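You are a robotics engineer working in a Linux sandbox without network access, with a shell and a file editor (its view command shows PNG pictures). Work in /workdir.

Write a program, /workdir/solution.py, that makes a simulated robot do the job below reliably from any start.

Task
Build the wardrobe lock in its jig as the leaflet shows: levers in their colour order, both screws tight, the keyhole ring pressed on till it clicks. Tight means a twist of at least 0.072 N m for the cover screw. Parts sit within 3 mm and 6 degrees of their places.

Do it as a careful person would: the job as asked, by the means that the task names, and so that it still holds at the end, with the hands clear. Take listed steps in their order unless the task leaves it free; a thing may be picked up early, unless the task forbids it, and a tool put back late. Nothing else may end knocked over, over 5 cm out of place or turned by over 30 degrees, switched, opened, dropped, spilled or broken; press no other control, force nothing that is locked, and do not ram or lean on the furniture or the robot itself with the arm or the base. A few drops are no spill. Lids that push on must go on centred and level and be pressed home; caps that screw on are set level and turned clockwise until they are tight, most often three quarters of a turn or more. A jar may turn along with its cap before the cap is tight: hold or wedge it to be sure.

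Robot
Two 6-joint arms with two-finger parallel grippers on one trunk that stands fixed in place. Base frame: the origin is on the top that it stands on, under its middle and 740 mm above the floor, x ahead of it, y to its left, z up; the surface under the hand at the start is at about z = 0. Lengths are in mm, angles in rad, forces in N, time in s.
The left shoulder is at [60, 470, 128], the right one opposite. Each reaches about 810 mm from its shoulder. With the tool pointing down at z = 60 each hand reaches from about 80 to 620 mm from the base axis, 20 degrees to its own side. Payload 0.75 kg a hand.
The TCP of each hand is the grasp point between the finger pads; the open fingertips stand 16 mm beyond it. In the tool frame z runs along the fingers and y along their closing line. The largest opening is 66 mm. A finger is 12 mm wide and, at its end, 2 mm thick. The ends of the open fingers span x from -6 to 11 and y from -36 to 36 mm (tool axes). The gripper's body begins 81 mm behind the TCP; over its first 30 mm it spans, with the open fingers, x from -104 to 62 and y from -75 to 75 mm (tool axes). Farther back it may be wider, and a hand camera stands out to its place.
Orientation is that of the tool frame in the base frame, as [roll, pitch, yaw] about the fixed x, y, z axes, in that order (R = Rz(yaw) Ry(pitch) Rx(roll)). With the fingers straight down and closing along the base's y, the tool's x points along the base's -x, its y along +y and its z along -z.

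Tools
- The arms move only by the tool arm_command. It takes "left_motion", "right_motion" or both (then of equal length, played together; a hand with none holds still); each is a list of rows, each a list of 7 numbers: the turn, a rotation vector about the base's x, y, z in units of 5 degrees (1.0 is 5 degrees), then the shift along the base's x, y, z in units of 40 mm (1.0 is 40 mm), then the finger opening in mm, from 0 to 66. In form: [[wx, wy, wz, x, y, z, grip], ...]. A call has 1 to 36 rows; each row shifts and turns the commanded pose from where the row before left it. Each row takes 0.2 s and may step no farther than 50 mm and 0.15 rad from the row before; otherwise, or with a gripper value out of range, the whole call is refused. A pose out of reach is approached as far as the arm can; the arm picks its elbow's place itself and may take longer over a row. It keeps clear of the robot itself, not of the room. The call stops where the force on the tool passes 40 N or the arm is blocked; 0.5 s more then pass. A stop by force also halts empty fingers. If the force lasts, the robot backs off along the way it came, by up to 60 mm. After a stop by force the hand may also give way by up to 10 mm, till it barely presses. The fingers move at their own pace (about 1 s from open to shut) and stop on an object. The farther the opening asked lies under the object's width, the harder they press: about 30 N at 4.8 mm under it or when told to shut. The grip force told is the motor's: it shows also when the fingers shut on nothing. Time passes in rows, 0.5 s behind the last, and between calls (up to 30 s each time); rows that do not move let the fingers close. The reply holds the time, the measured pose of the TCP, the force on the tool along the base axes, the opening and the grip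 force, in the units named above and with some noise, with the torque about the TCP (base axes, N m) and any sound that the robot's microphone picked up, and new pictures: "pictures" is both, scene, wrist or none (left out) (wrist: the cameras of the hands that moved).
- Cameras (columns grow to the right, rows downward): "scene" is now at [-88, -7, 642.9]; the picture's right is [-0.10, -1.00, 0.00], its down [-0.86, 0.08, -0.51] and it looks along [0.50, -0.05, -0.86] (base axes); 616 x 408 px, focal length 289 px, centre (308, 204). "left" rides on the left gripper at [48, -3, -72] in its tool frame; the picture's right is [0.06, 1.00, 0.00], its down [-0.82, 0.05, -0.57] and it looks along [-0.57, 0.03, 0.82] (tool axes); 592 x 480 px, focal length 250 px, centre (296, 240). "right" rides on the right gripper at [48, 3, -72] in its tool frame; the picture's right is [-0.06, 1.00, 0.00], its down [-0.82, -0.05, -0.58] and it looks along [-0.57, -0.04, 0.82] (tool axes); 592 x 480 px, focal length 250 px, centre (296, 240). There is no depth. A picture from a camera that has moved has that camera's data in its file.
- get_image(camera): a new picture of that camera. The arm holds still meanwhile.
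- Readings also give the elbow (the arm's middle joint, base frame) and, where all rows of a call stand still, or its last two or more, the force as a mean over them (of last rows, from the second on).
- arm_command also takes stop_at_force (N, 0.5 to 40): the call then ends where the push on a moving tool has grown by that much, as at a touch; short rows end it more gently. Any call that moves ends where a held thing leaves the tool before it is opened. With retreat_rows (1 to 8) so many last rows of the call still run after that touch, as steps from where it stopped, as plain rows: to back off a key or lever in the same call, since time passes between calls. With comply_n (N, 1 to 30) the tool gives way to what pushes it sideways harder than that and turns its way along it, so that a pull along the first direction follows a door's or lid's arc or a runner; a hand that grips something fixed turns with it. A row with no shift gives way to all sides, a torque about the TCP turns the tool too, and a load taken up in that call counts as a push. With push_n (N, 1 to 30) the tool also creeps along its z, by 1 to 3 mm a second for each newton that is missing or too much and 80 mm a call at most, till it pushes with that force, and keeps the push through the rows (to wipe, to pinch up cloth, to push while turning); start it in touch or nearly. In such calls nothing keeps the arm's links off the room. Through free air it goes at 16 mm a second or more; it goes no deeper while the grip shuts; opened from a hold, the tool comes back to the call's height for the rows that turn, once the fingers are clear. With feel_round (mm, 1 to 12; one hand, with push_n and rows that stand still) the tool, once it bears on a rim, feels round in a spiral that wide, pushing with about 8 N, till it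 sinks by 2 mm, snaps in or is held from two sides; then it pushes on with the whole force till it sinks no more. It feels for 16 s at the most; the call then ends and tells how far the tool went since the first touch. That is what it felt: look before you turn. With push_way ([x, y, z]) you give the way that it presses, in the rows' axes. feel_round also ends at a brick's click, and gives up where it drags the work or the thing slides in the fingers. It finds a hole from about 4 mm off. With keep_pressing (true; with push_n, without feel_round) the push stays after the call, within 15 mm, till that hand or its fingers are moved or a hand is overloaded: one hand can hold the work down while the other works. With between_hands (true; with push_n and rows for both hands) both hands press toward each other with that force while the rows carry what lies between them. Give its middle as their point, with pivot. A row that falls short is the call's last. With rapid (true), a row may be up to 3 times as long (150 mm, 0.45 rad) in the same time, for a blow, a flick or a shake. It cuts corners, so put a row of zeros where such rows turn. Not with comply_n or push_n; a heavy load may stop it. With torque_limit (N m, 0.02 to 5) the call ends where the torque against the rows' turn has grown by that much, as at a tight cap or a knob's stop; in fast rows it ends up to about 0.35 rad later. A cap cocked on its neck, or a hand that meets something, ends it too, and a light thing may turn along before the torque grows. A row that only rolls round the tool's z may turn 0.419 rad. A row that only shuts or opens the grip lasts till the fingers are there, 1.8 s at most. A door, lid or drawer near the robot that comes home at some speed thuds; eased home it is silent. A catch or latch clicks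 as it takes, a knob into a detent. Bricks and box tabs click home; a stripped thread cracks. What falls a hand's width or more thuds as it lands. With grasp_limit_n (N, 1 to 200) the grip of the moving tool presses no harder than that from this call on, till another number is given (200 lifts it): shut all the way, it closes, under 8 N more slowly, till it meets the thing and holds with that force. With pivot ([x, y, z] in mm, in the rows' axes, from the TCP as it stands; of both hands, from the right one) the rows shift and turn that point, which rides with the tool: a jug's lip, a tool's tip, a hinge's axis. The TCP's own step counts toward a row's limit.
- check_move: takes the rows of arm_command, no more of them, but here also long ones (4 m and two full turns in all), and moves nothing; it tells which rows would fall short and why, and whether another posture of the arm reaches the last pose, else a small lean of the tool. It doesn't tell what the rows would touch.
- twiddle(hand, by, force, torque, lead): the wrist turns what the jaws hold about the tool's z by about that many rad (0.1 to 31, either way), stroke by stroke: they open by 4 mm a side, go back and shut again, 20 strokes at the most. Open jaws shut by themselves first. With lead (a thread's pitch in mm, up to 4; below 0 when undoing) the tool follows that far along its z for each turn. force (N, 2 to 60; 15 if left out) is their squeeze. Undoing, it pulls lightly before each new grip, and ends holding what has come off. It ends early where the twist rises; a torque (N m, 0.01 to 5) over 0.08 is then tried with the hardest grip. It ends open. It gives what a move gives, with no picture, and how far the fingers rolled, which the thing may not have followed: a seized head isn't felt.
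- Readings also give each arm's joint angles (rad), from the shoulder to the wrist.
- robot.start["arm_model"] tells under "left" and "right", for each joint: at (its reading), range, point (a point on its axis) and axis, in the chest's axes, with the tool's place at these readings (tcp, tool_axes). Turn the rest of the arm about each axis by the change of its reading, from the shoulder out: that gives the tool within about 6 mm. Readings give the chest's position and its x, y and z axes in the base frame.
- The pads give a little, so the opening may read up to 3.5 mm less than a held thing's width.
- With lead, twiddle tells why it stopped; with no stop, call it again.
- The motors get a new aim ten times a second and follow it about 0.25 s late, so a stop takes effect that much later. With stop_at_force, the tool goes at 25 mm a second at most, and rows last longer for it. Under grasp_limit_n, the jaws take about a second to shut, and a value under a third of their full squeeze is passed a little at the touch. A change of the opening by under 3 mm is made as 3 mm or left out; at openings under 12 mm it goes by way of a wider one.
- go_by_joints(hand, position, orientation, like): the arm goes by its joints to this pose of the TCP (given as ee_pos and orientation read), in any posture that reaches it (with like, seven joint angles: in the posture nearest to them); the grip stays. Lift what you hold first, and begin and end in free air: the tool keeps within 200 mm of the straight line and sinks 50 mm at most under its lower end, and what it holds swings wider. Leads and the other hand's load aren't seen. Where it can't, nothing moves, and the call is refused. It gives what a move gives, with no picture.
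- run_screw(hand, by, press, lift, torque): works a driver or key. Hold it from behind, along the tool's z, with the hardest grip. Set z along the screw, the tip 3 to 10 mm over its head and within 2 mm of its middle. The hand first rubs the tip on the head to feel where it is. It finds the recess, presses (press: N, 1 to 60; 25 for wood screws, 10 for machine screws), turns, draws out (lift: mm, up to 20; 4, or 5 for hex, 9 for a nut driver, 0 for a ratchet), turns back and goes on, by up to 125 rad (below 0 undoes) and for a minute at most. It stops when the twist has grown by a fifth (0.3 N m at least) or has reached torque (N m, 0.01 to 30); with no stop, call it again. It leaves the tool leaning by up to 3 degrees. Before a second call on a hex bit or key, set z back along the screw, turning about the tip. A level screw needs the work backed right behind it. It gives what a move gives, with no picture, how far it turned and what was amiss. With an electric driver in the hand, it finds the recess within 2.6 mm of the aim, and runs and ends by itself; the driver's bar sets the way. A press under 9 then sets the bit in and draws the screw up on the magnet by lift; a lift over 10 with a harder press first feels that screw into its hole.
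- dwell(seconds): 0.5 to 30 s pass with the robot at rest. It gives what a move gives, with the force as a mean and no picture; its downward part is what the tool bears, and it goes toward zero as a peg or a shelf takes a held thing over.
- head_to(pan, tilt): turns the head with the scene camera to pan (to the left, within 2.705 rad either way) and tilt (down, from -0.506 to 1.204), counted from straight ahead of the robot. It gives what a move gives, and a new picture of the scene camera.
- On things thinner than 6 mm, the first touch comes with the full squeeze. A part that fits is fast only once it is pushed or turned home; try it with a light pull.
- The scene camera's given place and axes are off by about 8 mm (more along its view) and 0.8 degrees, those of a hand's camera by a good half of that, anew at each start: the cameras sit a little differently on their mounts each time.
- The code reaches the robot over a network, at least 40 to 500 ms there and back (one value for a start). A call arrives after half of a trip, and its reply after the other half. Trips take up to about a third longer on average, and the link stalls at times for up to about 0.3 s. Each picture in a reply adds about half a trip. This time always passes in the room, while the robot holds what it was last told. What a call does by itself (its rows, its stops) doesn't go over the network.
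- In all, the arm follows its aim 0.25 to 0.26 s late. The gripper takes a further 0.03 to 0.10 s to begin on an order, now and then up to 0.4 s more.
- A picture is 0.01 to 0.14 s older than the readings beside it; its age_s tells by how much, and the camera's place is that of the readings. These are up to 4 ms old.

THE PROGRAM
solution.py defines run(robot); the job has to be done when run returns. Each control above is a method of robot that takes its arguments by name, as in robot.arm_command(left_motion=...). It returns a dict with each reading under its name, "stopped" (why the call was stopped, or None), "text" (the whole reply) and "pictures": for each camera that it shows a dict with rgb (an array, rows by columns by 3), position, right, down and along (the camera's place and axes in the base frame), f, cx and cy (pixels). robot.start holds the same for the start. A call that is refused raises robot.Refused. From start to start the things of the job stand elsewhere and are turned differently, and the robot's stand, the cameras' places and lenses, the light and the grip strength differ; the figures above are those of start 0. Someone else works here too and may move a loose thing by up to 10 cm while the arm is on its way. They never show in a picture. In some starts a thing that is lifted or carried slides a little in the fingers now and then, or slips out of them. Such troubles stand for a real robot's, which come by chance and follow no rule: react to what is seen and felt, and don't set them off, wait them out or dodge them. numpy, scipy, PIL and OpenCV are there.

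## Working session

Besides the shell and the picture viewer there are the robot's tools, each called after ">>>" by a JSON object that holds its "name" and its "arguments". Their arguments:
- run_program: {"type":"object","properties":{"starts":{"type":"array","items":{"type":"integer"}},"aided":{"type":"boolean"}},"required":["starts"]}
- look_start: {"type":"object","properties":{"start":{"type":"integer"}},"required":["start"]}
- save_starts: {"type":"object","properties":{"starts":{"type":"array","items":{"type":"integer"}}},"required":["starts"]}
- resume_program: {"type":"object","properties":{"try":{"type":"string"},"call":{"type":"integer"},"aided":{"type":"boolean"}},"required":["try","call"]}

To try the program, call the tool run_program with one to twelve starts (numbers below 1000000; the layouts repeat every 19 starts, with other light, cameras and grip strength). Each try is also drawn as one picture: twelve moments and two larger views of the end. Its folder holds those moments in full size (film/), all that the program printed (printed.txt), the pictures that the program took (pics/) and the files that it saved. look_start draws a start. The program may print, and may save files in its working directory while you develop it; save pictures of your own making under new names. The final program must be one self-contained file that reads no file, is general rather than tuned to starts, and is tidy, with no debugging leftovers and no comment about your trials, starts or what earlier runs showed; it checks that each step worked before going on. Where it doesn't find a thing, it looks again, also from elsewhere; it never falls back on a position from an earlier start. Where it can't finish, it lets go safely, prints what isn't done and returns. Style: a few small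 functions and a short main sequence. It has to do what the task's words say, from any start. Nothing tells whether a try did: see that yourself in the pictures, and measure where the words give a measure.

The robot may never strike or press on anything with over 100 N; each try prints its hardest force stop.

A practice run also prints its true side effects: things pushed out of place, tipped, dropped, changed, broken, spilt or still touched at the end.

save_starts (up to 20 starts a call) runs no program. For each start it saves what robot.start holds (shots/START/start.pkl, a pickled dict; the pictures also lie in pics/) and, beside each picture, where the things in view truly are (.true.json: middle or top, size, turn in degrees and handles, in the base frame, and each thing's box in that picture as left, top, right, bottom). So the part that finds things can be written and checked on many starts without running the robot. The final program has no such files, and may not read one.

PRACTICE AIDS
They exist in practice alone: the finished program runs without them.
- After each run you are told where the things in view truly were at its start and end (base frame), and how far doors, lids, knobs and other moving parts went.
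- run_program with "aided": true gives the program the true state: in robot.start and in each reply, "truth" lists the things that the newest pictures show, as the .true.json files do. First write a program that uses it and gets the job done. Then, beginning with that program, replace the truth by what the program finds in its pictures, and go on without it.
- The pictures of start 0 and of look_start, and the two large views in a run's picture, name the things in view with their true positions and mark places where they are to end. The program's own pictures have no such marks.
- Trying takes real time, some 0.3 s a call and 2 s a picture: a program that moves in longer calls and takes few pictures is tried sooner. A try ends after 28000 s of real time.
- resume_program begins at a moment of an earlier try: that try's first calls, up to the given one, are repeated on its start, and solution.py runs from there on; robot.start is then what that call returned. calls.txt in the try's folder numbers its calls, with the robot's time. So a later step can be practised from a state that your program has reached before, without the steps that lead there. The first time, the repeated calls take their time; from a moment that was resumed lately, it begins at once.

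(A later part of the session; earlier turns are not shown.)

```bash
cd /workdir && ls && wc -l src/* && cat build.sh && cat src/80_driver.py
```

```text
arm0.py
arm1.py
base0.py
build.sh
cases.py
dev.py
drops.py
ds.py
dump.py
exp.py
exp0.py
exp_reduced.py
fit_bolt.py
fit_case.py
fit_driver.py
fit_finger.py
fit_lever.py
fit_screw.py
gt.pkl
gt.py
hooks.py
jq.py
kin0.py
last.sh
mont.py
mv.py
n.sh
names.py
pics
plot.py
res.py
runs
s.sh
shots
solution.py
src
src_ctx10
src_ctx11
src_ctx5
src_ctx6
src_ctx7
src_ctx8
src_ctx9
start0
sub.py
t.py
t2.py
tdriver.py
tints.pkl
tipxy.py
tp.py
tplan.py
tr.py
trec.py
tsc.py
tscrew.py
tscrew2.py
up.py
v
    23 src/00_head.py
    47 src/10_geometry.py
   111 src/20_shape.py
    30 src/22_loft.py
    68 src/25_parts.py
   102 src/27_catalog.py
   176 src/30_view.py
    48 src/32_search.py
    57 src/35_fingers.py
    59 src/40_kin.py
   236 src/45_arm.py
   123 src/50_bench.py
   109 src/55_calibrate.py
   173 src/60_find.py
    80 src/65_plan.py
   312 src/70_handle.py
    51 src/80_driver.py
   159 src/85_fasten.py
    51 src/90_main.py
  2015 total
#!/bin/bash
# build.sh [extra files...]
cd /workdir; cat src/*.py "$@" > solution.py; python -c "import ast;ast.parse(open('/workdir/solution.py').read())"; wc -l solution.py


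# ---------------------------------------------------------------- the screwdriver

def pitch_of(held):
    """The angle between the held driver and the tool's axis."""
    return np.degrees(np.arctan2(held[0, 2], -held[2, 2]))


def swing(bench, arm, corner, start, end):
    """Set the driver's tip in the corner and move the hand on an arc about it, so that the driver
    swivels between the loosened pads. start and end are its lean from upright and the grasp's pitch."""
    poses = [corner @ turn("y", -lean) @ grasp_pose(DRIVER, 0, pitch) for lean, pitch in np.linspace(start, end, 9)]
    behind = pose(-10 * corner[:3, 0]) @ poses[0]
    bench.go(arm, raised(behind, 30))
    arm.settle(behind, tolerance=2)
    arm.send(sum((arm.rows(arm.joints(T), 4) for T in poses), []), grasp_limit_n=12)
    note('  swung', tw(inv(poses[-1]) @ arm.tool), arm.width)  #D
    arm.send(arm.rest(5), grasp_limit_n=200)


def sight_driver(arm):
    """Correct the driver's pose in the fingers."""
    about, T = arm.tool @ pose(apply(arm.held, DRIVER.grip)), arm.tool @ arm.held
    if not holding(arm, DRIVER):
        raise Slipped(arm, T)
    slid = [about @ shift(x, 0, z) @ turn("y", a) @ turn("x", b) @ inv(about) @ T
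            for x in (-6, -3, 0, 3) for z in (-4, 0, 4) for a in range(-8, 9, 2) for b in (-2, 0, 2)]
    fit = locate([arm.look()], SCREWDRIVER, slid, 1.5, spread(1.5, 1.5, 3, 3), keep=6)
    arm.held = inv(arm.tool) @ fit.T
    note(' driver', fit.score, fit.count, arm.held[:3, 3], apply(arm.held, DRIVER.grip))  #D


def stand_driver(bench, arm):
    """Stand the held driver up along the tool's axis, against the case's wall."""
    pitch = pitch_of(arm.held)
    swing(bench, arm, bench.jig @ DRIVER.seat, (max(10, pitch - 38), pitch), (0, -5))
    arm.send(arm.rows(arm.joints(pose(12 * bench.jig[:3, 0]) @ raised(arm.tool, 4)), 2))
    arm.held = shift(-3, 0, -2) @ inv(grasp_pose(DRIVER, 0, 0))
    arm.lift(45)
    sight_driver(arm)


def return_driver(bench, arm):
    """Lay the driver down where it was at first. Returns its pose."""
    home, first = bench.origins[DRIVER]
    roll = np.degrees(np.arcsin((home @ inv(first))[2, 1]))
    corner = shift(*home[:2, 3], 3) @ turn("z", np.degrees(np.arctan2(-home[1, 2], -home[0, 2]))) @ turn("x", roll)
    swing(bench, arm, corner, (max(20, pitch_of(arm.held) - 20), pitch_of(arm.held)), (85, pitch_of(first)))
    let_go(arm, DRIVER.width + APPROACH)
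    return home
```

```bash
cd /workdir && cat src/85_fasten.py src/90_main.py
```

```text
# ---------------------------------------------------------------- turning and pressing

TRAVEL = 5.0  # of a screw, from where its thread takes until it is down
WOUND = -2.75  # the last joint's angle, counted clockwise, at which a stroke begins
FIRM = 0.17  # N m at the wrist: what the screws need, the wrist's own friction and a margin


def over(arm, tip, point, roll):
    """The tool's pose with the tip on the point, the wrist as straight above it as the arm allows, and the last joint at roll."""
    wrist = shift(z=-arm.chain.hand)
    reach = apply(inv(wrist), tip)
    across = np.cross(unit((point - arm.chain.shoulder) * (1, 1, 0)), (0, 0, 1))
    for lean in range(9):
        T = pose(point) @ turn(across, lean) @ DOWN @ shift(z=-norm(reach)) @ inv(wrist)
        if within_reach(arm.above(T, 12)):
            break
    T = arm.tool_at(np.r_[arm.joints(T)[:5], roll * arm.chain.sense])
    return T @ wrist @ from_twist(np.r_[0, 0, 0, np.cross(unit(reach), (0, 0, 1))]) @ inv(wrist)


def hover(bench, tip, place, opening, roll):
    """Bring the handier arm's open fingers over a place in the lock. Returns the arm and its tool's pose there."""
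    point = apply(bench.jig, place)
    arm = min(bench.arms, key=lambda arm: bench.strain(arm, over(arm, tip, point, roll)) + norm(arm.chain.shoulder - point) / 100)
    arm.opening = opening
    bench.go(arm, raised(over(arm, tip, point, roll), 30))
    return arm, over(arm, tip, apply(sight_lock(bench, arm.look())[1], place), roll)


def square(bench, cover):
    """Line the cover up with the case by closing the fingers across both, at the end that its pins leave loose.

    False if it is not in place then.
    """
    grasp = [shift(-33, 0, RIM) @ turn("z", yaw) @ turn("y", pitch) @ DOWN @ pose((0, 0, 3) - TIP)
             for pitch in (0, -10, 10, -20, 20) for yaw in (0, 180)]
    arm, grasp = min(((arm, T) for arm in bench.arms for T in grasp), key=lambda way: bench.strain(way[0], bench.jig @ way[1]) + 9 * way[1][2, 0] ** 2)
    arm.opening = OPEN
    bench.go(arm, raised(bench.jig @ grasp, 30))
    T = bench.solids(sight_lock(bench, arm.look())[0])[1][1] @ grasp
    arm.settle(raised(T, 14))
    left = arm.lower(T, 3)
    arm.rest_on_friction()
    arm.grip(0)
    note(' square', left, arm.width, tw(inv(T) @ arm.tool))  #D
    let_go(arm, OPEN)
    return seated(bench, arm, cover)


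def run_down(bench, screw):
    """Turn the screw down with the fingers until it bears on the cover. False if it is not in its hole then."""
    pinch = np.array([0.5, 0, 16])
    arm, T = hover(bench, pinch, (*screw.seat[:2, 3], RIM + 3), 18, WOUND)
    for _ in range(2):
        arm.restate()
        arm.settle(raised(T, 14), [pinch], tolerance=0.8)
        arm.lower(T, 2)
        arm.rest_on_friction()
        for opening, end in [(0, -WOUND), (18, WOUND)] * 4:
            arm.grip(opening)
            arm.roll(end - arm.aim[5] * arm.chain.sense, rapid=True)
            if not opening: note('  spun', arm.width, apply(arm.tool, pinch) - apply(T, pinch), np.degrees(arm.read[5]), arm.twist)  #D
        arm.lift(20)
    return seated(bench, arm, screw, shift(z=-TRAVEL) @ screw.seat)


def aim_driver(bench, arm, screw):
    """Bring the driver's tip just over the screw. Returns the tool's pose on the screw."""
    place = apply(screw.seat, (0, 0, 12 - TRAVEL))
    T = over(arm, arm.held[:3, 3], apply(bench.jig, place), WOUND)
    arm.restate()
    for height, tolerance in ((18, 2), (10, 0.6), (10, 0.6)):
        arm.settle(arm.tool_at(arm.above(T, height)), [arm.held[:3, 3]], tolerance)
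        sight_driver(arm)
        head = apply(sight_lock(bench, arm.view(), [(SCREWDRIVER, arm.tool @ arm.held)])[1], place)
        T = over(arm, arm.held[:3, 3], head, WOUND)
        landing = arm.tool_at(arm.above(arm.tool, (T - arm.tool)[2, 3])) @ arm.held
        note(' tip', landing[:3, 3] - head)  #D
        if tolerance < 1 and norm(landing[:3, 3] - head) < 1.1:
            break
    return T


def stroke(arm, tip, T):
    """Bear on the screw with the driver's tip and turn step by step. True once the screw is tight."""
    arm.lower(T)
    start = apply(arm.tool, tip)
    for _ in range(13):
        before = arm.twist
        arm.roll(0.2, tip)
        note('  rolled', apply(arm.tool, tip) - apply(T, tip), arm.twist)  #D
        if norm((apply(arm.tool, tip) - start)[:2]) > 6:
            return False
        if (before + arm.twist) / 2 > FIRM:
            return True
    return False


def draw_out(arm, tip):
    """Take all load off the driver's tip, so that it does not stick in the screw, and lift it."""
    arm.send(arm.rows(arm.read))
    arm.roll(-0.06, tip)
    for height in (5, 25):
        arm.send(arm.rows(arm.read))
        arm.lift(height)


def drive(bench, arm, loose):
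    """Tighten the loose screws with the held driver, striking each off the list once it is tight."""
    for _ in range(28):
        if not loose:
            return
        if abs(pitch_of(arm.held)) > 7.5:
            stand_driver(bench, arm)
            continue
        T = aim_driver(bench, arm, loose[0])
        loose[:] = loose[1:] + loose[:1] * (not stroke(arm, arm.held[:3, 3], T))
        draw_out(arm, arm.held[:3, 3])
        arm.look(); note(' stroke', len(loose), screws())  #D


def tighten(bench, cover):
    """Tighten the cover's screws with the driver and see the driver back in its place. False if the lock is not in its jig then."""
    loose, last = [part for part in bench.built if part.shape is SCREW], None
    for _ in range(5):
        try:
            arm = fetch(bench, DRIVER, last)
            drive(bench, arm, loose)
            home = return_driver(bench, arm)
            last = find(bench, DRIVER, home)
            if norm(apply(last - home, (0, 0, 100))) < 35 and last[:3, 2] @ home[:3, 2] > 0.93:
                break
        except Slipped as slip:
            arm, last = slip.args
            let_go(arm, OPEN)
    else:
        raise Unfinished("the screwdriver could not be kept in hand")
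    if (in_jig := seated(bench, arm, cover)) and loose:
        raise Unfinished(f"the {loose[0].name} is not tight")
    return in_jig


def press_home(bench, ring):
    """Press on the ring's top with the fingertips until it clicks. False if it is not in place then."""
    for force in (20, 30, 30, 30):
        arm, T = hover(bench, TIP, apply(ring.seat, (0, 0, 8)), 13.5, 0)
        arm.settle(raised(T, 14), tolerance=0.7)
        arm.lower(raised(T, 1))
        arm.send(arm.rest(20), push_n=force, push_way=[0, 0, -1])
        note('  pressed', force, tw(inv(T) @ arm.tool), arm.reply[arm.hand + '_contact_force'], arm.width)  #D
        arm.aim = arm.read
        arm.lift(45)
        if not seated(bench, arm, ring):
            return False
        if any(arm.clicked for arm in bench.arms):
            return True
    raise Unfinished("the keyhole ring did not click")


# ---------------------------------------------------------------- the job

def secure(bench, part, work):
    """Do the work that fixes a seated part, and seat the part anew if that unseats it."""
    for _ in range(3):
        if work(bench, part):
            checkpoint(bench, part.name + ' secured')  #D
            return
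        install(bench, part, bench.jig @ part.seat)
    raise Unfinished(f"the {part.name} does not stay in place")


def build(bench, parts):
    *works, cover, first, second, ring = parts
    bench.clear()
    calibrate(bench)
    survey(bench)
    checkpoint(bench, 'survey')  #D
    for part in (*works, cover):
        install(bench, part)
    survey(bench)
    for screw in (first, second):
        secure(bench, cover, square)
        install(bench, screw)
    for screw in (first, second):
        secure(bench, screw, run_down)
    secure(bench, cover, tighten)
    checkpoint(bench, 'tight')  #D
    for arm in bench.arms:
        arm.clicked = False
    install(bench, ring)
    secure(bench, ring, press_home)


def run(robot):
    bench, parts = Bench(robot), list_parts()
    LOG['bench'] = bench  #D
    try:
        build(bench, parts)
        print("Done: the lock is built, both screws are tight and the keyhole ring has clicked.")
    except (Unfinished, robot.Refused) as problem:
        missing = [part.name for part in parts if part not in bench.built]
        print(f"Not done: {problem}. Parts that are not in the lock: {', '.join(missing) or 'none'}.")
        for arm in bench.arms:
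            if arm.held is not None:
                arm.held = None
                arm.lower(shift(z=TIP[2] + 3))
                let_go(arm, arm.width + APPROACH)
    bench.clear()
```

```bash
cd /workdir && cat src/45_arm.py
```

```text
# ---------------------------------------------------------------- the arms

LOW = np.array([-0.9, -0.3, 0.5, -1.4, 0.3, -2.93])
HIGH = np.array([2.3, 1.12, 2.9, 1.4, 2.05, 2.93])
WIND_UP = np.array([0.012, 0.02, 0, 0.015, 0, 0.015])  # loads the joints that hardly turn on the way down
SLACK = np.array([0.005, 0.028, 0.018, 0.008, 0.011, 0.008])  # what friction swallows when a joint turns back
STIFFNESS = np.array([150, 260, 300, 57, 85, 50])  # N m / rad
OPEN = 66


class Unfinished(Exception):
    """The job cannot be taken further."""


class Slipped(Exception):
    """A held thing has left the fingers. The arguments are the arm and the thing's last pose."""


def within_reach(q):
    return bool((q > LOW).all() and (q < HIGH).all())


def raised(T, z):
    return shift(z=z) @ T


def backed(T, z):
    """The tool's pose raised by z. If its closing line is steep, it is drawn back along the pads."""
    closing = T[:3, 1] * (0.26 < abs(T[2, 1]) < 0.85)
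    way = (0, 0, 1) - closing * closing[2]
    return pose(z * way / way[2]) @ T


class Arm:
    """One arm. Joint angles are as the motors read them; poses are true ones, once calibrated."""

    def __init__(self, robot, hand):
        self.robot, self.hand, self.reply, self.clicked = robot, hand, robot.start, False
        self.chain, self.offsets, self.opening = Chain(robot.start, hand), np.zeros(6), OPEN
        self.back = np.ones(6)  # the way that each joint would turn to undo the last descent
        self.held = None  # the pose of the held thing in the tool's frame
        self.facing = DOWN  # the tool's orientation as commanded, from which the soft joints stay some degrees away
        self.aim, self.picture = self.read, robot.start["pictures"][hand]
        self.mount = inv(self.tool) @ View(self.picture).camera
        self.home = self.joints(shift(380, -420 * self.chain.sense, 230) @ DOWN)

    @property
    def read(self):
        R = Rotation.from_euler("xyz", self.reply[self.hand + "_orientation"]).as_matrix()
        return self.chain.joints(pose(self.reply[self.hand + "_ee_pos"], R))

    @property
    def tool(self):
        return self.tool_at(self.read)

    @property
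    def width(self):
        return self.reply[self.hand + "_width"]

    @property
    def twist(self):
        """The torque against a clockwise turn of the hand."""
        return -self.chain.tool(self.read)[:3, 2] @ self.reply[self.hand + "_wrist_torque"]

    def tool_at(self, q):
        return self.chain.tool(q + self.offsets)

    def joints(self, T):
        return self.chain.joints(T) - self.offsets

    def steps(self, poses):
        """The rows from each of the poses to the next."""
        return [np.r_[to_twist(b @ inv(a))[3:] / rad(5), (b - a)[:3, 3] / 40, self.opening].tolist() for a, b in zip(poses, poses[1:])]

    def rows(self, q, count=None):
        """Rows that take the aim to the joint angles q."""
        def split(n):
            return self.steps([self.chain.tool(between) for between in np.linspace(self.aim, q, n + 1)])
        longest = norm(np.array(split(6))[:, :6].reshape(6, 2, 3), axis=2).max(0)
        rows, self.aim = split(max(count or 1, int(6 * (longest / (1.55, 0.9)).max()) + 1)), np.array(q)
        return rows

    def rest(self, count=1):
        return [[0.0] * 6 + [self.opening]] * count

    def send(self, rows, **options):
        """Play the rows. False if they were cut short; the aim is then where the arm stands."""
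        for row in rows:
            self.facing = from_twist(np.r_[0, 0, 0, row[:3]] * rad(5)) @ self.facing
        for first in range(0, len(rows), 36):
            self.reply = self.robot.arm_command(**{self.hand + "_motion": rows[first:first + 36]}, **options)
            self.clicked |= any("heard" in line and ("snap" in line or "click" in line) for line in self.reply["text"].split("\n"))
            if self.reply["stopped"] or "out of reach" in self.reply["text"]:
                self.aim = self.read
                if self.held is not None and "left the tool" in self.reply["text"]:
                    last, self.held = self.tool @ self.held, None
                    raise Slipped(self, last)
                return False
        return True

    def grip(self, opening):
        self.opening = float(np.clip(opening, 0, OPEN))
        self.send(self.rest(2))

    def look(self):
        self.picture = self.robot.get_image(camera=self.hand)["pictures"][self.hand]
        return self.view()

    def view(self):
        view = View(self.picture, self.tool @ self.mount)
        view.arm, view.tool = self, self.tool
        mask_fingers(view, view.tool, self.width)
        return view

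    def above(self, T, z):
        """The joint angles that hold the tool z above T. With a long tool the arm is too stretched for any joint but the shoulder to do that."""
        if self.held is None or self.held[2, 3] < 150:
            return self.joints(backed(T, z))
        return self.joints(T) - np.array([0, 1, 0.01, 0, 0, 0]) * z / norm((T[:3, 3] - self.chain.shoulder)[:2])

    def descent(self, T, rise):
        """Rows that come down on T from above, with every joint loaded the way it will go on."""
        top, middle, end = (self.above(T, z) for z in (rise, 0.55 * rise, 0))
        self.back = np.where(middle > end - 1e-6, 1, -1)
        top += self.back * np.maximum(WIND_UP, 1.8 * SLACK - np.abs(top - end))
        return self.rows(top, 2) + self.rest() + self.rows(middle, 2) + self.rows(end, 4)

    def settle(self, T, points=(TIP,), tolerance=0.6, rise=32):
        """Come down on T again and again until the points (in the tool's frame) are on their places."""
        for attempt in range(6):
            if not self.send(self.descent(T, rise)):
                return False
            miss = apply(self.tool, points) - apply(T, points)
            aside = norm(miss[:, :2], axis=1).max()
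            if aside < tolerance * (1 + 0.15 * attempt) and -4 < miss[0, 2] < 6 or attempt and aside > 6:
                break
            self.aim += (self.read - self.aim) * max(1 / (attempt + 1.3), 0.4)
        note('  settle', attempt + 1, miss[0])  #D
        self.aim = self.read
        return aside < 6

    def circle(self, radius):
        """Rows that swing the fingertips once round a circle by the wrist alone."""
        start, middle = self.aim, self.aim + SLACK * self.back * (0, 0, 0, 0.5, 0.5, 0)
        turns = [np.array([0, 0, 0, a, b, 0]) / self.chain.hand for a, b in arc(0, 0, radius)[::2]]
        return sum((self.rows(middle + turned) for turned in turns), []) + self.rows(start)

    def lower(self, T, free=0, search=False):
        """Go straight down to T's height, stepwise from free mm above it, or until the hand is held up.

        With search, a hand that is held up circles ever wider for a way in. Returns the height that is left.
        """
        left, lag, circles = self.tool[2, 3] - T[2, 3], 0, 0
        trace = [left]  #D
        while left > 0.8 and (circles < 5 if search else lag < 3.5):
            step = max(left - free, np.clip(left, 1.6, 2.5)) if lag < 1 else 2 if lag < 3.5 else 0.6
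            rows = self.rows(self.above(self.tool_at(self.aim), -step), int(step / 4) + 1)
            circles = (circles + 1) * (search and lag > 2)
            if not self.send(rows + (self.circle(0.7 + 0.7 * circles) if circles else [])):
                return self.tool[2, 3] - T[2, 3]
            before, left, free = left, self.tool[2, 3] - T[2, 3], np.inf
            borne = self.reply[self.hand + "_contact_force"][2]
            lag = max(0, lag + 0.65 * min(step, 2.5) - (before - left), (borne - 11) / 3)
            trace.append(left)  #D
        note('   down', trace)  #D
        return left

    def touch(self, floor):
        """Go down in small steps, to the height floor at most, until the hand bears lightly on something. Returns its height."""
        above = np.inf
        while floor < self.tool[2, 3] < above - 0.7:
            above = self.tool[2, 3]
            self.send(self.rows(self.joints(raised(self.tool, min(-2.4, floor + 5 - above))), 2))
        return self.tool[2, 3]

    def scrape(self, by, point):
        """Draw the point (in the tool's frame) along by the wrist alone, bit by bit. True as soon as it sinks."""
        start = apply(self.tool, point)
        places, axes, _ = self.chain.frames(self.read + self.offsets)
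        turns = np.linalg.pinv(np.cross(axes, start - places)[3:5].T) @ unit(by)
        for _ in range(int(norm(by)) + 5):
            self.send(self.rows(self.aim + np.r_[0, 0, 0, turns, 0]))
            moved = apply(self.tool, point) - start
            if moved[2] < -0.8 or moved @ by > by @ by:
                break
        note('   scraped', moved)  #D
        return moved[2] < -0.8

    def load(self, force, point=TIP):
        """The lead of the aim that makes the point (in the tool's frame) bear straight down with that force."""
        places, axes, tool = self.chain.frames(self.read + self.offsets)
        return (np.cross(apply(tool, point) - places, (0, 0, -force / 1000)) * axes).sum(1) / STIFFNESS

    def bear(self, force, point):
        """Let the point (in the tool's frame) bear down with that force until it sinks no more. Returns the tool's height."""
        for _ in range(4):
            above = self.tool[2, 3]
            self.send(self.rows(self.read + self.load(force, point)))
            if self.tool[2, 3] > above - 0.5:
                break
        return self.tool[2, 3]

    def restate(self):
        """Command the pose that the arm has, since a move that is cut short leaves the command unknown."""
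        names = dict(position="_ee_pos", orientation="_orientation", like="_joint angles")
        here, q = {name: self.reply[self.hand + reading] for name, reading in names.items()}, self.read
        with suppress(self.robot.Refused):
            self.reply = self.robot.go_by_joints(hand=self.hand, **here)
            self.aim, self.facing = q, pose((0, 0, 0), self.chain.tool(q)[:3, :3])
            note('  restated', (self.read - q) * 1000)  #D

    def roll(self, by, point=(0, 0, 0), rapid=False):
        """Turn the hand clockwise by that many rad, about the line from the wrist to the point."""
        axis = unit(np.add(point, (0, 0, self.chain.hand)))
        turns = [pose(point) @ from_twist(np.r_[0, 0, 0, axis * angle]) @ inv(pose(point))
                 for angle in np.linspace(0, by, int(abs(by) / (0.35 if rapid else 0.135)) + 2)]
        self.aim = self.chain.joints(self.chain.tool(self.aim) @ turns[-1])
        return self.send(self.steps(self.facing @ turns), rapid=rapid)

    def slack(self, share):
        """The lead of the aim that takes up so much of the joints' friction on the way up."""
        way = np.tanh((self.above(self.tool, 10) - self.read) / 0.003)
        return share * SLACK * way + (1 - way ** 2) * (self.aim - self.read)

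    def rest_on_friction(self):
        """Stop pulling downward, so that a jolt does not let the hand sink."""
        self.send(self.rows(self.read + self.slack(0.5)))

    def lift(self, height=32):
        """Go straight up, taking up the joints' slack first."""
        tool, lead, rows = self.tool, self.slack(1), []
        for z in np.linspace(0, height, 5):
            rows += self.rows(np.clip(self.above(tool, z) + lead, LOW - 0.1, HIGH + 0.08))
        return self.send(rows)
```

```bash
cd /workdir && cat src/70_handle.py
```

```text
# ---------------------------------------------------------------- taking and seating a part

def holding(arm, part):
    return -np.clip(0.2 * part.width, 1.3, 4) < arm.width - part.width < np.clip(0.18 * part.width, 1.3, 3.5)


def take(bench, arm, part, T, grasp):
    """Pick the part up. False if that failed and the hand is empty and clear, None if the part is not there."""
    arm.opening = min(OPEN, part.width + APPROACH)
    bench.go(arm, backed(T @ grasp, 26))
    view = arm.look()
    fit = locate([view], part.shape, [T], 12, spread(4, 1, 1, 3), bench.solids())
    note(' hover', fit.score, fit.count, (fit.T - T)[:3, 3])  #D
    if fit.score < part.plain - 0.1:
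        return None
    tool = fit.T @ grasp
    if arm.settle(backed(tool, 18), tolerance=0.9) and (left := arm.lower(tool, 2)) < part.depth + 0.5 + 4 * abs(tool[2, 0]):
        arm.rest_on_friction()
        arm.grip(0)
        note(' grip', left, arm.width, (inv(tool) @ arm.tool)[:3, 3])  #D
        if holding(arm, part):
            held = inv(arm.tool) @ fit.T
            arm.held = shift(y=-apply(held, part.grip)[1]) @ held
            bench.origins.setdefault(part, (fit.T, arm.held))
            if not (arm.lift(40) and holding(arm, part)):
                raise Slipped(arm, fit.T)
            return True
        arm.grip(part.width + APPROACH)
    else: note(' blocked', (inv(tool) @ arm.tool)[:3, 3])  #D
    arm.lift(40)
    return False


def bare_spots(bench):
    """Places in the middle of the table, those that look the most like bare wood first."""
    clutter = np.ones(TABLE.shape[:2], "f4")
    for view in bench.views:
        pixels = view.project(TABLE)
        seen = open_table(bench) & (view.sample(view.free, pixels) > 0) & (norm(TABLE - view.eye, axis=2) < 450)
        clutter[seen] = np.minimum(clutter, norm(view.sample(view.contrast, pixels), axis=2))[seen]
    for _, _, (low, _, high, _) in TRAYS.slabs:
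        at = apply(inv(bench.jig), TABLE)[..., :2]
        clutter[((at > low) & (at < high)).all(2)] = 1
    clutter = cv2.dilate(cv2.blur(clutter, (3, 3)), np.ones((31, 31))) + (norm(TABLE - (260, 0, 0), axis=2) / 900) ** 2
    return TABLE[::20, ::20].reshape(-1, 3)[clutter[::20, ::20].ravel().argsort()]


def let_go(arm, opening):
    arm.held = None
    arm.rest_on_friction()
    arm.grip(opening)
    arm.lift(45)


def layings(part, held):
    """The ways to lay the held part on the table, each with a cost.

    A part may be let go aslant, to fall over the rest of the way. The last resort is to leave it as it hangs.
    """
    ways = [(part.rests[0], 0)] * (part.shape is not SCREW) + [(DOWN @ held, 80)]
    for tilt, cost in [(tilt_of(part.rests[0]) or 90, 0), (102, 35), (125, 42)] * part.round:
        ways.append((min((turn("y", tilt) @ turn("z", spin) for spin in range(0, 360, 10)), key=lambda R: (R @ inv(held))[2, 2]), cost))
    for axis, tilt in [("x", 45), ("x", 52), ("y", 55), ("y", 65), ("y", 73), ("y", 80), ("y", 86), ("y", 180)] * (part.thickness > 0 and not part.round):
        ways += [(turn(axis, sign * tilt), 0.3 * (tilt % 180)) for sign in (1, -1)]
    return [(pose(-apply(R, part.middle) * (1, 1, 0)) @ resting(part, R), cost) for R, cost in ways]


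def set_down(bench, arm, part):
    """Lay the held part where it can be taken in a better way. Returns its new pose."""
    def cost(choice):
        place, extra = choice
        strain = bench.strain(arm, place @ inv(arm.held), 55)
        strain += depth_in(bench.obstacles(), apply(place, part.shape.points))
        return strain + (extra or min((plan[0] for plan in (plans(bench, part, place, relay=25) if strain < 5 else ())), default=30))
    choices = [(pose(spot) @ turn("z", yaw) @ lying, extra) for spot in bare_spots(bench)[:4]
               for lying, extra in layings(part, arm.held) for yaw in range(0, 360, 45)]
    place, extra = min(choices, key=cost)
    note(' relay', cost((place, extra)), place[:3, 3], tilt_of(place))  #D
    bench.go(arm, backed(place @ inv(arm.held), 25))
    arm.lower(place @ inv(arm.held), 4)
    let_go(arm, arm.width + APPROACH + 20 * (extra > 0))
    return place


def drag(bench, part, T):
    """Draw a part that cannot be gripped where it lies into the open, under the shut fingers. Returns its new pose."""
    def cost(step):
        rubs = [depth_in(bench.obstacles(), apply(T, part.shape.points) + k * step) for k in (0.2, 0.4, 0.7, 1)]
        return sum(rubs) + min((way[0] for way in plans(bench, part, pose(step) @ T)), default=30) + norm(step) / 30
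    step = min((apply(turn("z", yaw), (far, 0, 0)) for far in (20, 45) for yaw in range(0, 360, 30)), key=cost)
    tools = [pose(apply(T, part.middle)) @ turn("z", yaw) @ turn("y", pitch) @ DOWN @ pose(-TIP) for yaw in range(0, 360, 30) for pitch in (0, 20)]
    arm, tool = min(((arm, tool) for arm in bench.arms for tool in tools), key=lambda way: bench.strain(*way)
                    + bench.strain(way[0], pose(step) @ way[1]) + depth_in(bench.obstacles(), apply(way[1], finger_points(0))))
    arm.opening = 0
    if np.isfinite(bench.strain(arm, tool)) and bench.go(arm, raised(tool, 25)) and arm.settle(raised(tool, 20), tolerance=1):
        left = arm.lower(raised(tool, -5), 12)
        arm.send(arm.rows(arm.joints(pose(step) @ arm.tool_at(arm.aim)), 10))
        note(' dragged', left, step, (arm.tool - tool)[:3, 3])  #D
    arm.lift(45)
    return pose(step) @ T


def fetch(bench, part, last=None):
    """Pick the part up in a way that suits its use. Returns the arm."""
    failed, doubted, mistaken, relay = [], [], [], RELAY
    for _ in range(12):
        last = find(bench, part, last, mistaken)
        if not (ways := plans(bench, part, last, failed, relay)):
            mistaken.append(last)
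            continue
        cost, arm, kind, grasp = ways[0]
        note(' plan', arm.hand, cost, np.degrees(np.arctan2(grasp[2, 0], -grasp[2, 2])), apply(grasp, TIP), kind.width)  #D
        if not (taken := take(bench, arm, kind, last, grasp)):
            failed.append(last @ grasp)
            if taken is None:
                (mistaken if any(norm(apply(last - T, part.middle)) < 5 for T in doubted) else doubted).append(last)
            elif len(failed) % 3 == 0:
                last = drag(bench, part, last)
        elif placing(bench, arm, kind, inv(arm.held))[0] < relay + 2:
            return arm
        else:
            last, relay = set_down(bench, arm, part), relay + RELAY
    raise Unfinished(f"the {part.name} could not be picked up")


def sight_lock(bench, view, hand=()):
    """The poses of the jig and of the lock's frame in the view, the latter by the case and the cover if they are there."""
    fits = [locate([view], JIG, [bench.jig], span, spread(2, 1, 0.5, 1), bench.solids()[1:] + list(hand), keep=1) for span in (0, 5)]
    jig = lock = max(fits, key=lambda fit: fit.merit - 0.015 * norm((fit.T - bench.jig)[:3, 3])).T
    for part, T in bench.built.items():
        if part.shape in (CASE, COVER):
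            others = [solid for solid in bench.solids(jig) if solid[0] is not part.shape] + list(hand)
            T = fit_edges([view], part.shape, jig @ T, spread(0.4, 0.2, 0.15, 0.3), others, (2, 1.5, 1, 1, 0.7, 0.7)).T
            lock = T @ inv(part.seat)
    return jig, lock


def sight_held(arm, view, part):
    """Correct the part's pose in the fingers, where it may have slid or swivelled."""
    if not holding(arm, part):
        raise Slipped(arm, arm.tool @ arm.held)
    T, about = arm.tool @ arm.held, arm.tool @ pose(apply(arm.held, part.grip))
    swivel = 0.1 if part.shape is SCREW else 1  # a screw is seen end on, which tells nothing of its lean and depth
    sigma = [1.5, 0.7, 0.8, *rad([1.5, 1.5, 3]) * swivel]

    def merit(fit):
        slide = to_twist(inv(about) @ fit.T @ inv(T) @ about) / [3, 0.7, 3, *rad([2, 15 * swivel, 4])]
        return fit.merit - 0.04 * norm(slide)
    fits = [fit_edges([view], part.shape, T, sigma, reaches=(reach, 2, 1.5, 1, 1, 0.7, 0.7), about=about) for reach in (2, 4)]
    if max(fits, key=merit).score < part.plain + 0.12:
        slid = [about @ shift(x, 0, z * swivel) @ turn("y", a * swivel) @ inv(about) @ T
                for x in (-3, 0, 3) for z in (-3, 0, 3) for a in range(-24, 25, 6)]
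        fits += [fit_edges([view], part.shape, guess, sigma, reaches=(2, 1.5, 1, 1, 0.7, 0.7), about=about)
                 for guess in search_edges(view, part.shape, slid, lattice(1.2, 0.6), keep=5)]
    fit = max(fits, key=merit)
    note(' held', fit.score, fit.count, tw(inv(about) @ fit.T @ inv(T) @ about), true(part))  #D
    arm.held = inv(arm.tool) @ fit.T


def line_up(bench, arm, part, seat):
    """Bring the held part just over its seat. Returns the tool's pose at the seat, or None if that failed."""
    for attempt in range(5):
        view = arm.look()
        sight_held(arm, view, part)
        goal = sight_lock(bench, view, [(part.shape, arm.tool @ arm.held)])[1] @ seat @ inv(arm.held)
        keys = apply(arm.held, part.keys)
        miss = apply(arm.tool, keys) - apply(goal, keys)
        note(' miss', miss.ravel())  #D
        if attempt and norm(miss[:, :2], axis=1).max() < part.play * (1.3 + 0.4 * attempt):
            return goal
        if not np.isfinite(bench.strain(arm, goal)):
            return None
        arm.settle(raised(goal, part.entry + 9), keys, tolerance=part.play)
    return None


def slide_on(bench, arm, part, seat):
    """Lower the held part onto its pins, as far as the fingers have room. True once it is on."""
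    for aside in (0, -0.7, 0.7, -1.3, 1.3):
        if (goal := line_up(bench, arm, part, shift(y=aside) @ seat)) is None:
            break
        short = clash(goal, part, bench.solids(), RELEASE)
        left = arm.lower(raised(goal, short), part.entry - short, search=True)
        note(' lower', short, left, (apply(arm.tool @ arm.held, part.keys) - apply(goal @ arm.held, part.keys))[:, :2].ravel())  #D
        if left < (8 if part.shape is BOLT else min(3, 0.3 * part.entry)):
            return True
        arm.lift(20)
    return False


def draw_across(arm, level, hole, way):
    """Draw the held screw's tip to and fro over the cover, on which it stands at the tool's height level.

    It falls in two steps: through the cover, which it may drag along, then into the case. Returns how many it fell.
    """
    tip, depth = arm.held[:3, 3], 0
    for sweep in range(8):
        before, depth = depth, level - arm.bear(2.5, tip)
        note('  part way', (apply(arm.tool, tip) - hole) @ np.array([unit(arm.tool[:3, 2] * (1, 1, 0)), way]).T, depth)  #D
        if depth > np.clip(before + 1.3, 3.3, 4.2):
            return 2
        if sweep > (6 if depth > 1.2 else 2):
            return int(depth > 1.2)
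        along = (apply(arm.tool, tip) - hole) @ way
        arm.scrape(-(along + np.copysign(1.2 if depth > 1.2 else 2, along)) * way, tip)


def feel_in(bench, arm, screw, seat):
    """Seek the screw's hole on tracks along the closing line, the way in which it cannot swivel. True once it is in.

    A tip that bears on the cover creeps away from the wrist, so the tracks begin on the wrist's side of the hole.
    """
    if (goal := line_up(bench, arm, screw, seat)) is None:
        return False
    way, levels = unit(goal[:3, 1] * (1, 1, 0)), []
    ahead = np.cross(way, (0, 0, np.copysign(1, -goal[2, 0])))
    for track in (-2.4, -1, -3.8, 0.3, -1.7, -5):
        start = pose(track * ahead - 2.6 * way) @ goal
        arm.settle(raised(start, screw.entry + 7), [arm.held[:3, 3]], tolerance=0.5, rise=20)
        levels.append(max(arm.touch(goal[2, 3] - 1), goal[2, 3] + 3.5))
        note('  touch', track, arm.tool[2, 3] - goal[2, 3])  #D
        if (steps := draw_across(arm, np.median(levels), (goal @ arm.held)[:3, 3], way)) == 2:
            return True
        arm.lift(12)
        if steps:
            break
    return False


def put(bench, arm, part):
    """Carry the held part to its seat and set it in. False if it would not go in."""
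    tool = placing(bench, arm, part, inv(arm.held))[1]
    seat = part.seat @ turn("z", yaw_of(inv(bench.jig) @ tool @ arm.held) * part.round)
    bench.go(arm, raised(tool, part.entry + 14))
    return (feel_in if part.shape is SCREW else slide_on)(bench, arm, part, seat)


def shows_through(view, shape, T, solids):
    """How plainly the view shows the solids' edges that the shape would hide at T."""
    found = [np.zeros(20)]
    for other, place in solids:
        points, tangents = visible_edges(view, other, place, solids)
        hidden = shape.hides(apply(inv(T) @ place, points), apply(inv(T), view.eye))
        if hidden.any():
            offset, strength, _ = edge_terms(view, points[hidden], tangents[hidden], place, 1)
            found.append(strength * np.exp(-0.5 * offset ** 2))
    return np.concatenate(found).mean()


def sight_seat(bench, view, part, seat):
    """The part's pose in the jig's frame if the view shows it on the seat, else None."""
    jig, lock = sight_lock(bench, view)
    seat, solids = lock @ seat, bench.solids(jig)
    fit = locate([view], part.shape, [seat], 1, spread(0.7, 2, 2, 3), solids, np.arange(0, part.entry + 2, 1.5))
    keys = [part.middle] if part.round else part.keys
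    off = norm(np.cross(apply(fit.T - seat, keys), unit(apply(seat, keys) - view.eye)), axis=1).max()
    askew = max(tilt_of(inv(seat) @ fit.T), abs(yaw_of(inv(seat) @ fit.T)) * (not part.round))
    sure = judge([view], part, fit).belief if "lever" in part.name else fit.score + 0.1 * part.round
    hollow = part.shape is COVER and shows_through(view, COVER, fit.T, solids) > 0.45
    note('seated', sure, 'off', off, 'askew', askew, hollow, true(part))  #D
    return inv(jig) @ fit.T if sure > 0.55 and off < part.leeway and askew < 5.5 and not hollow else None


def sight_screw(bench, views, screw, seat):
    """The seat if two or more views together show the screw's head there, else None."""
    views = [copy(view) for view in views]
    for view in views:
        view.camera = bench.jig @ inv(sight_lock(bench, view)[1]) @ view.camera
    fit = locate(views, SCREW, [bench.jig @ screw.seat], 4, spread(1, 2, 2, 3), bench.solids(), np.arange(-6, 6, 1.5), keep=5)
    off = apply(inv(bench.jig) @ fit.T - seat, screw.grip)
    note('seated', len(views), fit.score, off, true(screw))  #D
    return seat if len(views) > 1 and fit.score > 0.48 and norm(off) < screw.leeway else None


def seated(bench, arm, part, seat=None):
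    """Look at the lock from aslant, in doubt from more sides. If the part is in place, note it as built."""
    seat, middle, views = part.seat if seat is None else seat, apply(bench.jig, (0, 0, 15)), []
    choices = [(cost, T, unit(apply(T, arm.mount[:3, 3]) - middle)) for cost, T in bench.viewpoints(arm, middle, 165)]
    costs = np.array([cost + 12 * abs(ray[2] - 0.88) + 0.2 * norm(arm.joints(T) - arm.aim) + 2 * abs(T[:3, 1] @ bench.jig[:3, 1])
                      for cost, T, ray in choices])
    bench.built.pop(part, None)
    for _ in range(2 + (part.shape is SCREW)):
        _, T, way = choices[costs.argmin()]
        views.insert(0, bench.view_from(arm, T))
        place = sight_screw(bench, views, part, seat) if part.shape is SCREW else sight_seat(bench, views[0], part, seat)
        if place is not None:
            bench.built[part], bench.lock_views = place if part.shape in (CASE, COVER) else seat, views[:1]
            return True
        costs += [4 * ray @ way for _, _, ray in choices]
    return False


def install(bench, part, last=None):
    """Put the part in its place and see that it sits there."""
    for _ in range(6):
        try:
            arm = fetch(bench, part, last)
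            if not put(bench, arm, part):
                last = set_down(bench, arm, part)
                for cover in [other for other in bench.built if other.shape is COVER and part.shape is SCREW]:
                    secure(bench, cover, square)
                continue
            last = arm.tool @ arm.held
        except Slipped as slip:
            arm, last = slip.args
        let_go(arm, part.width + RELEASE)
        if norm((last - bench.jig @ part.seat)[:2, 3]) < 15 and seated(bench, arm, part):
            checkpoint(bench, part.name)  #D
            return
    raise Unfinished(f"the {part.name} could not be seated")
```

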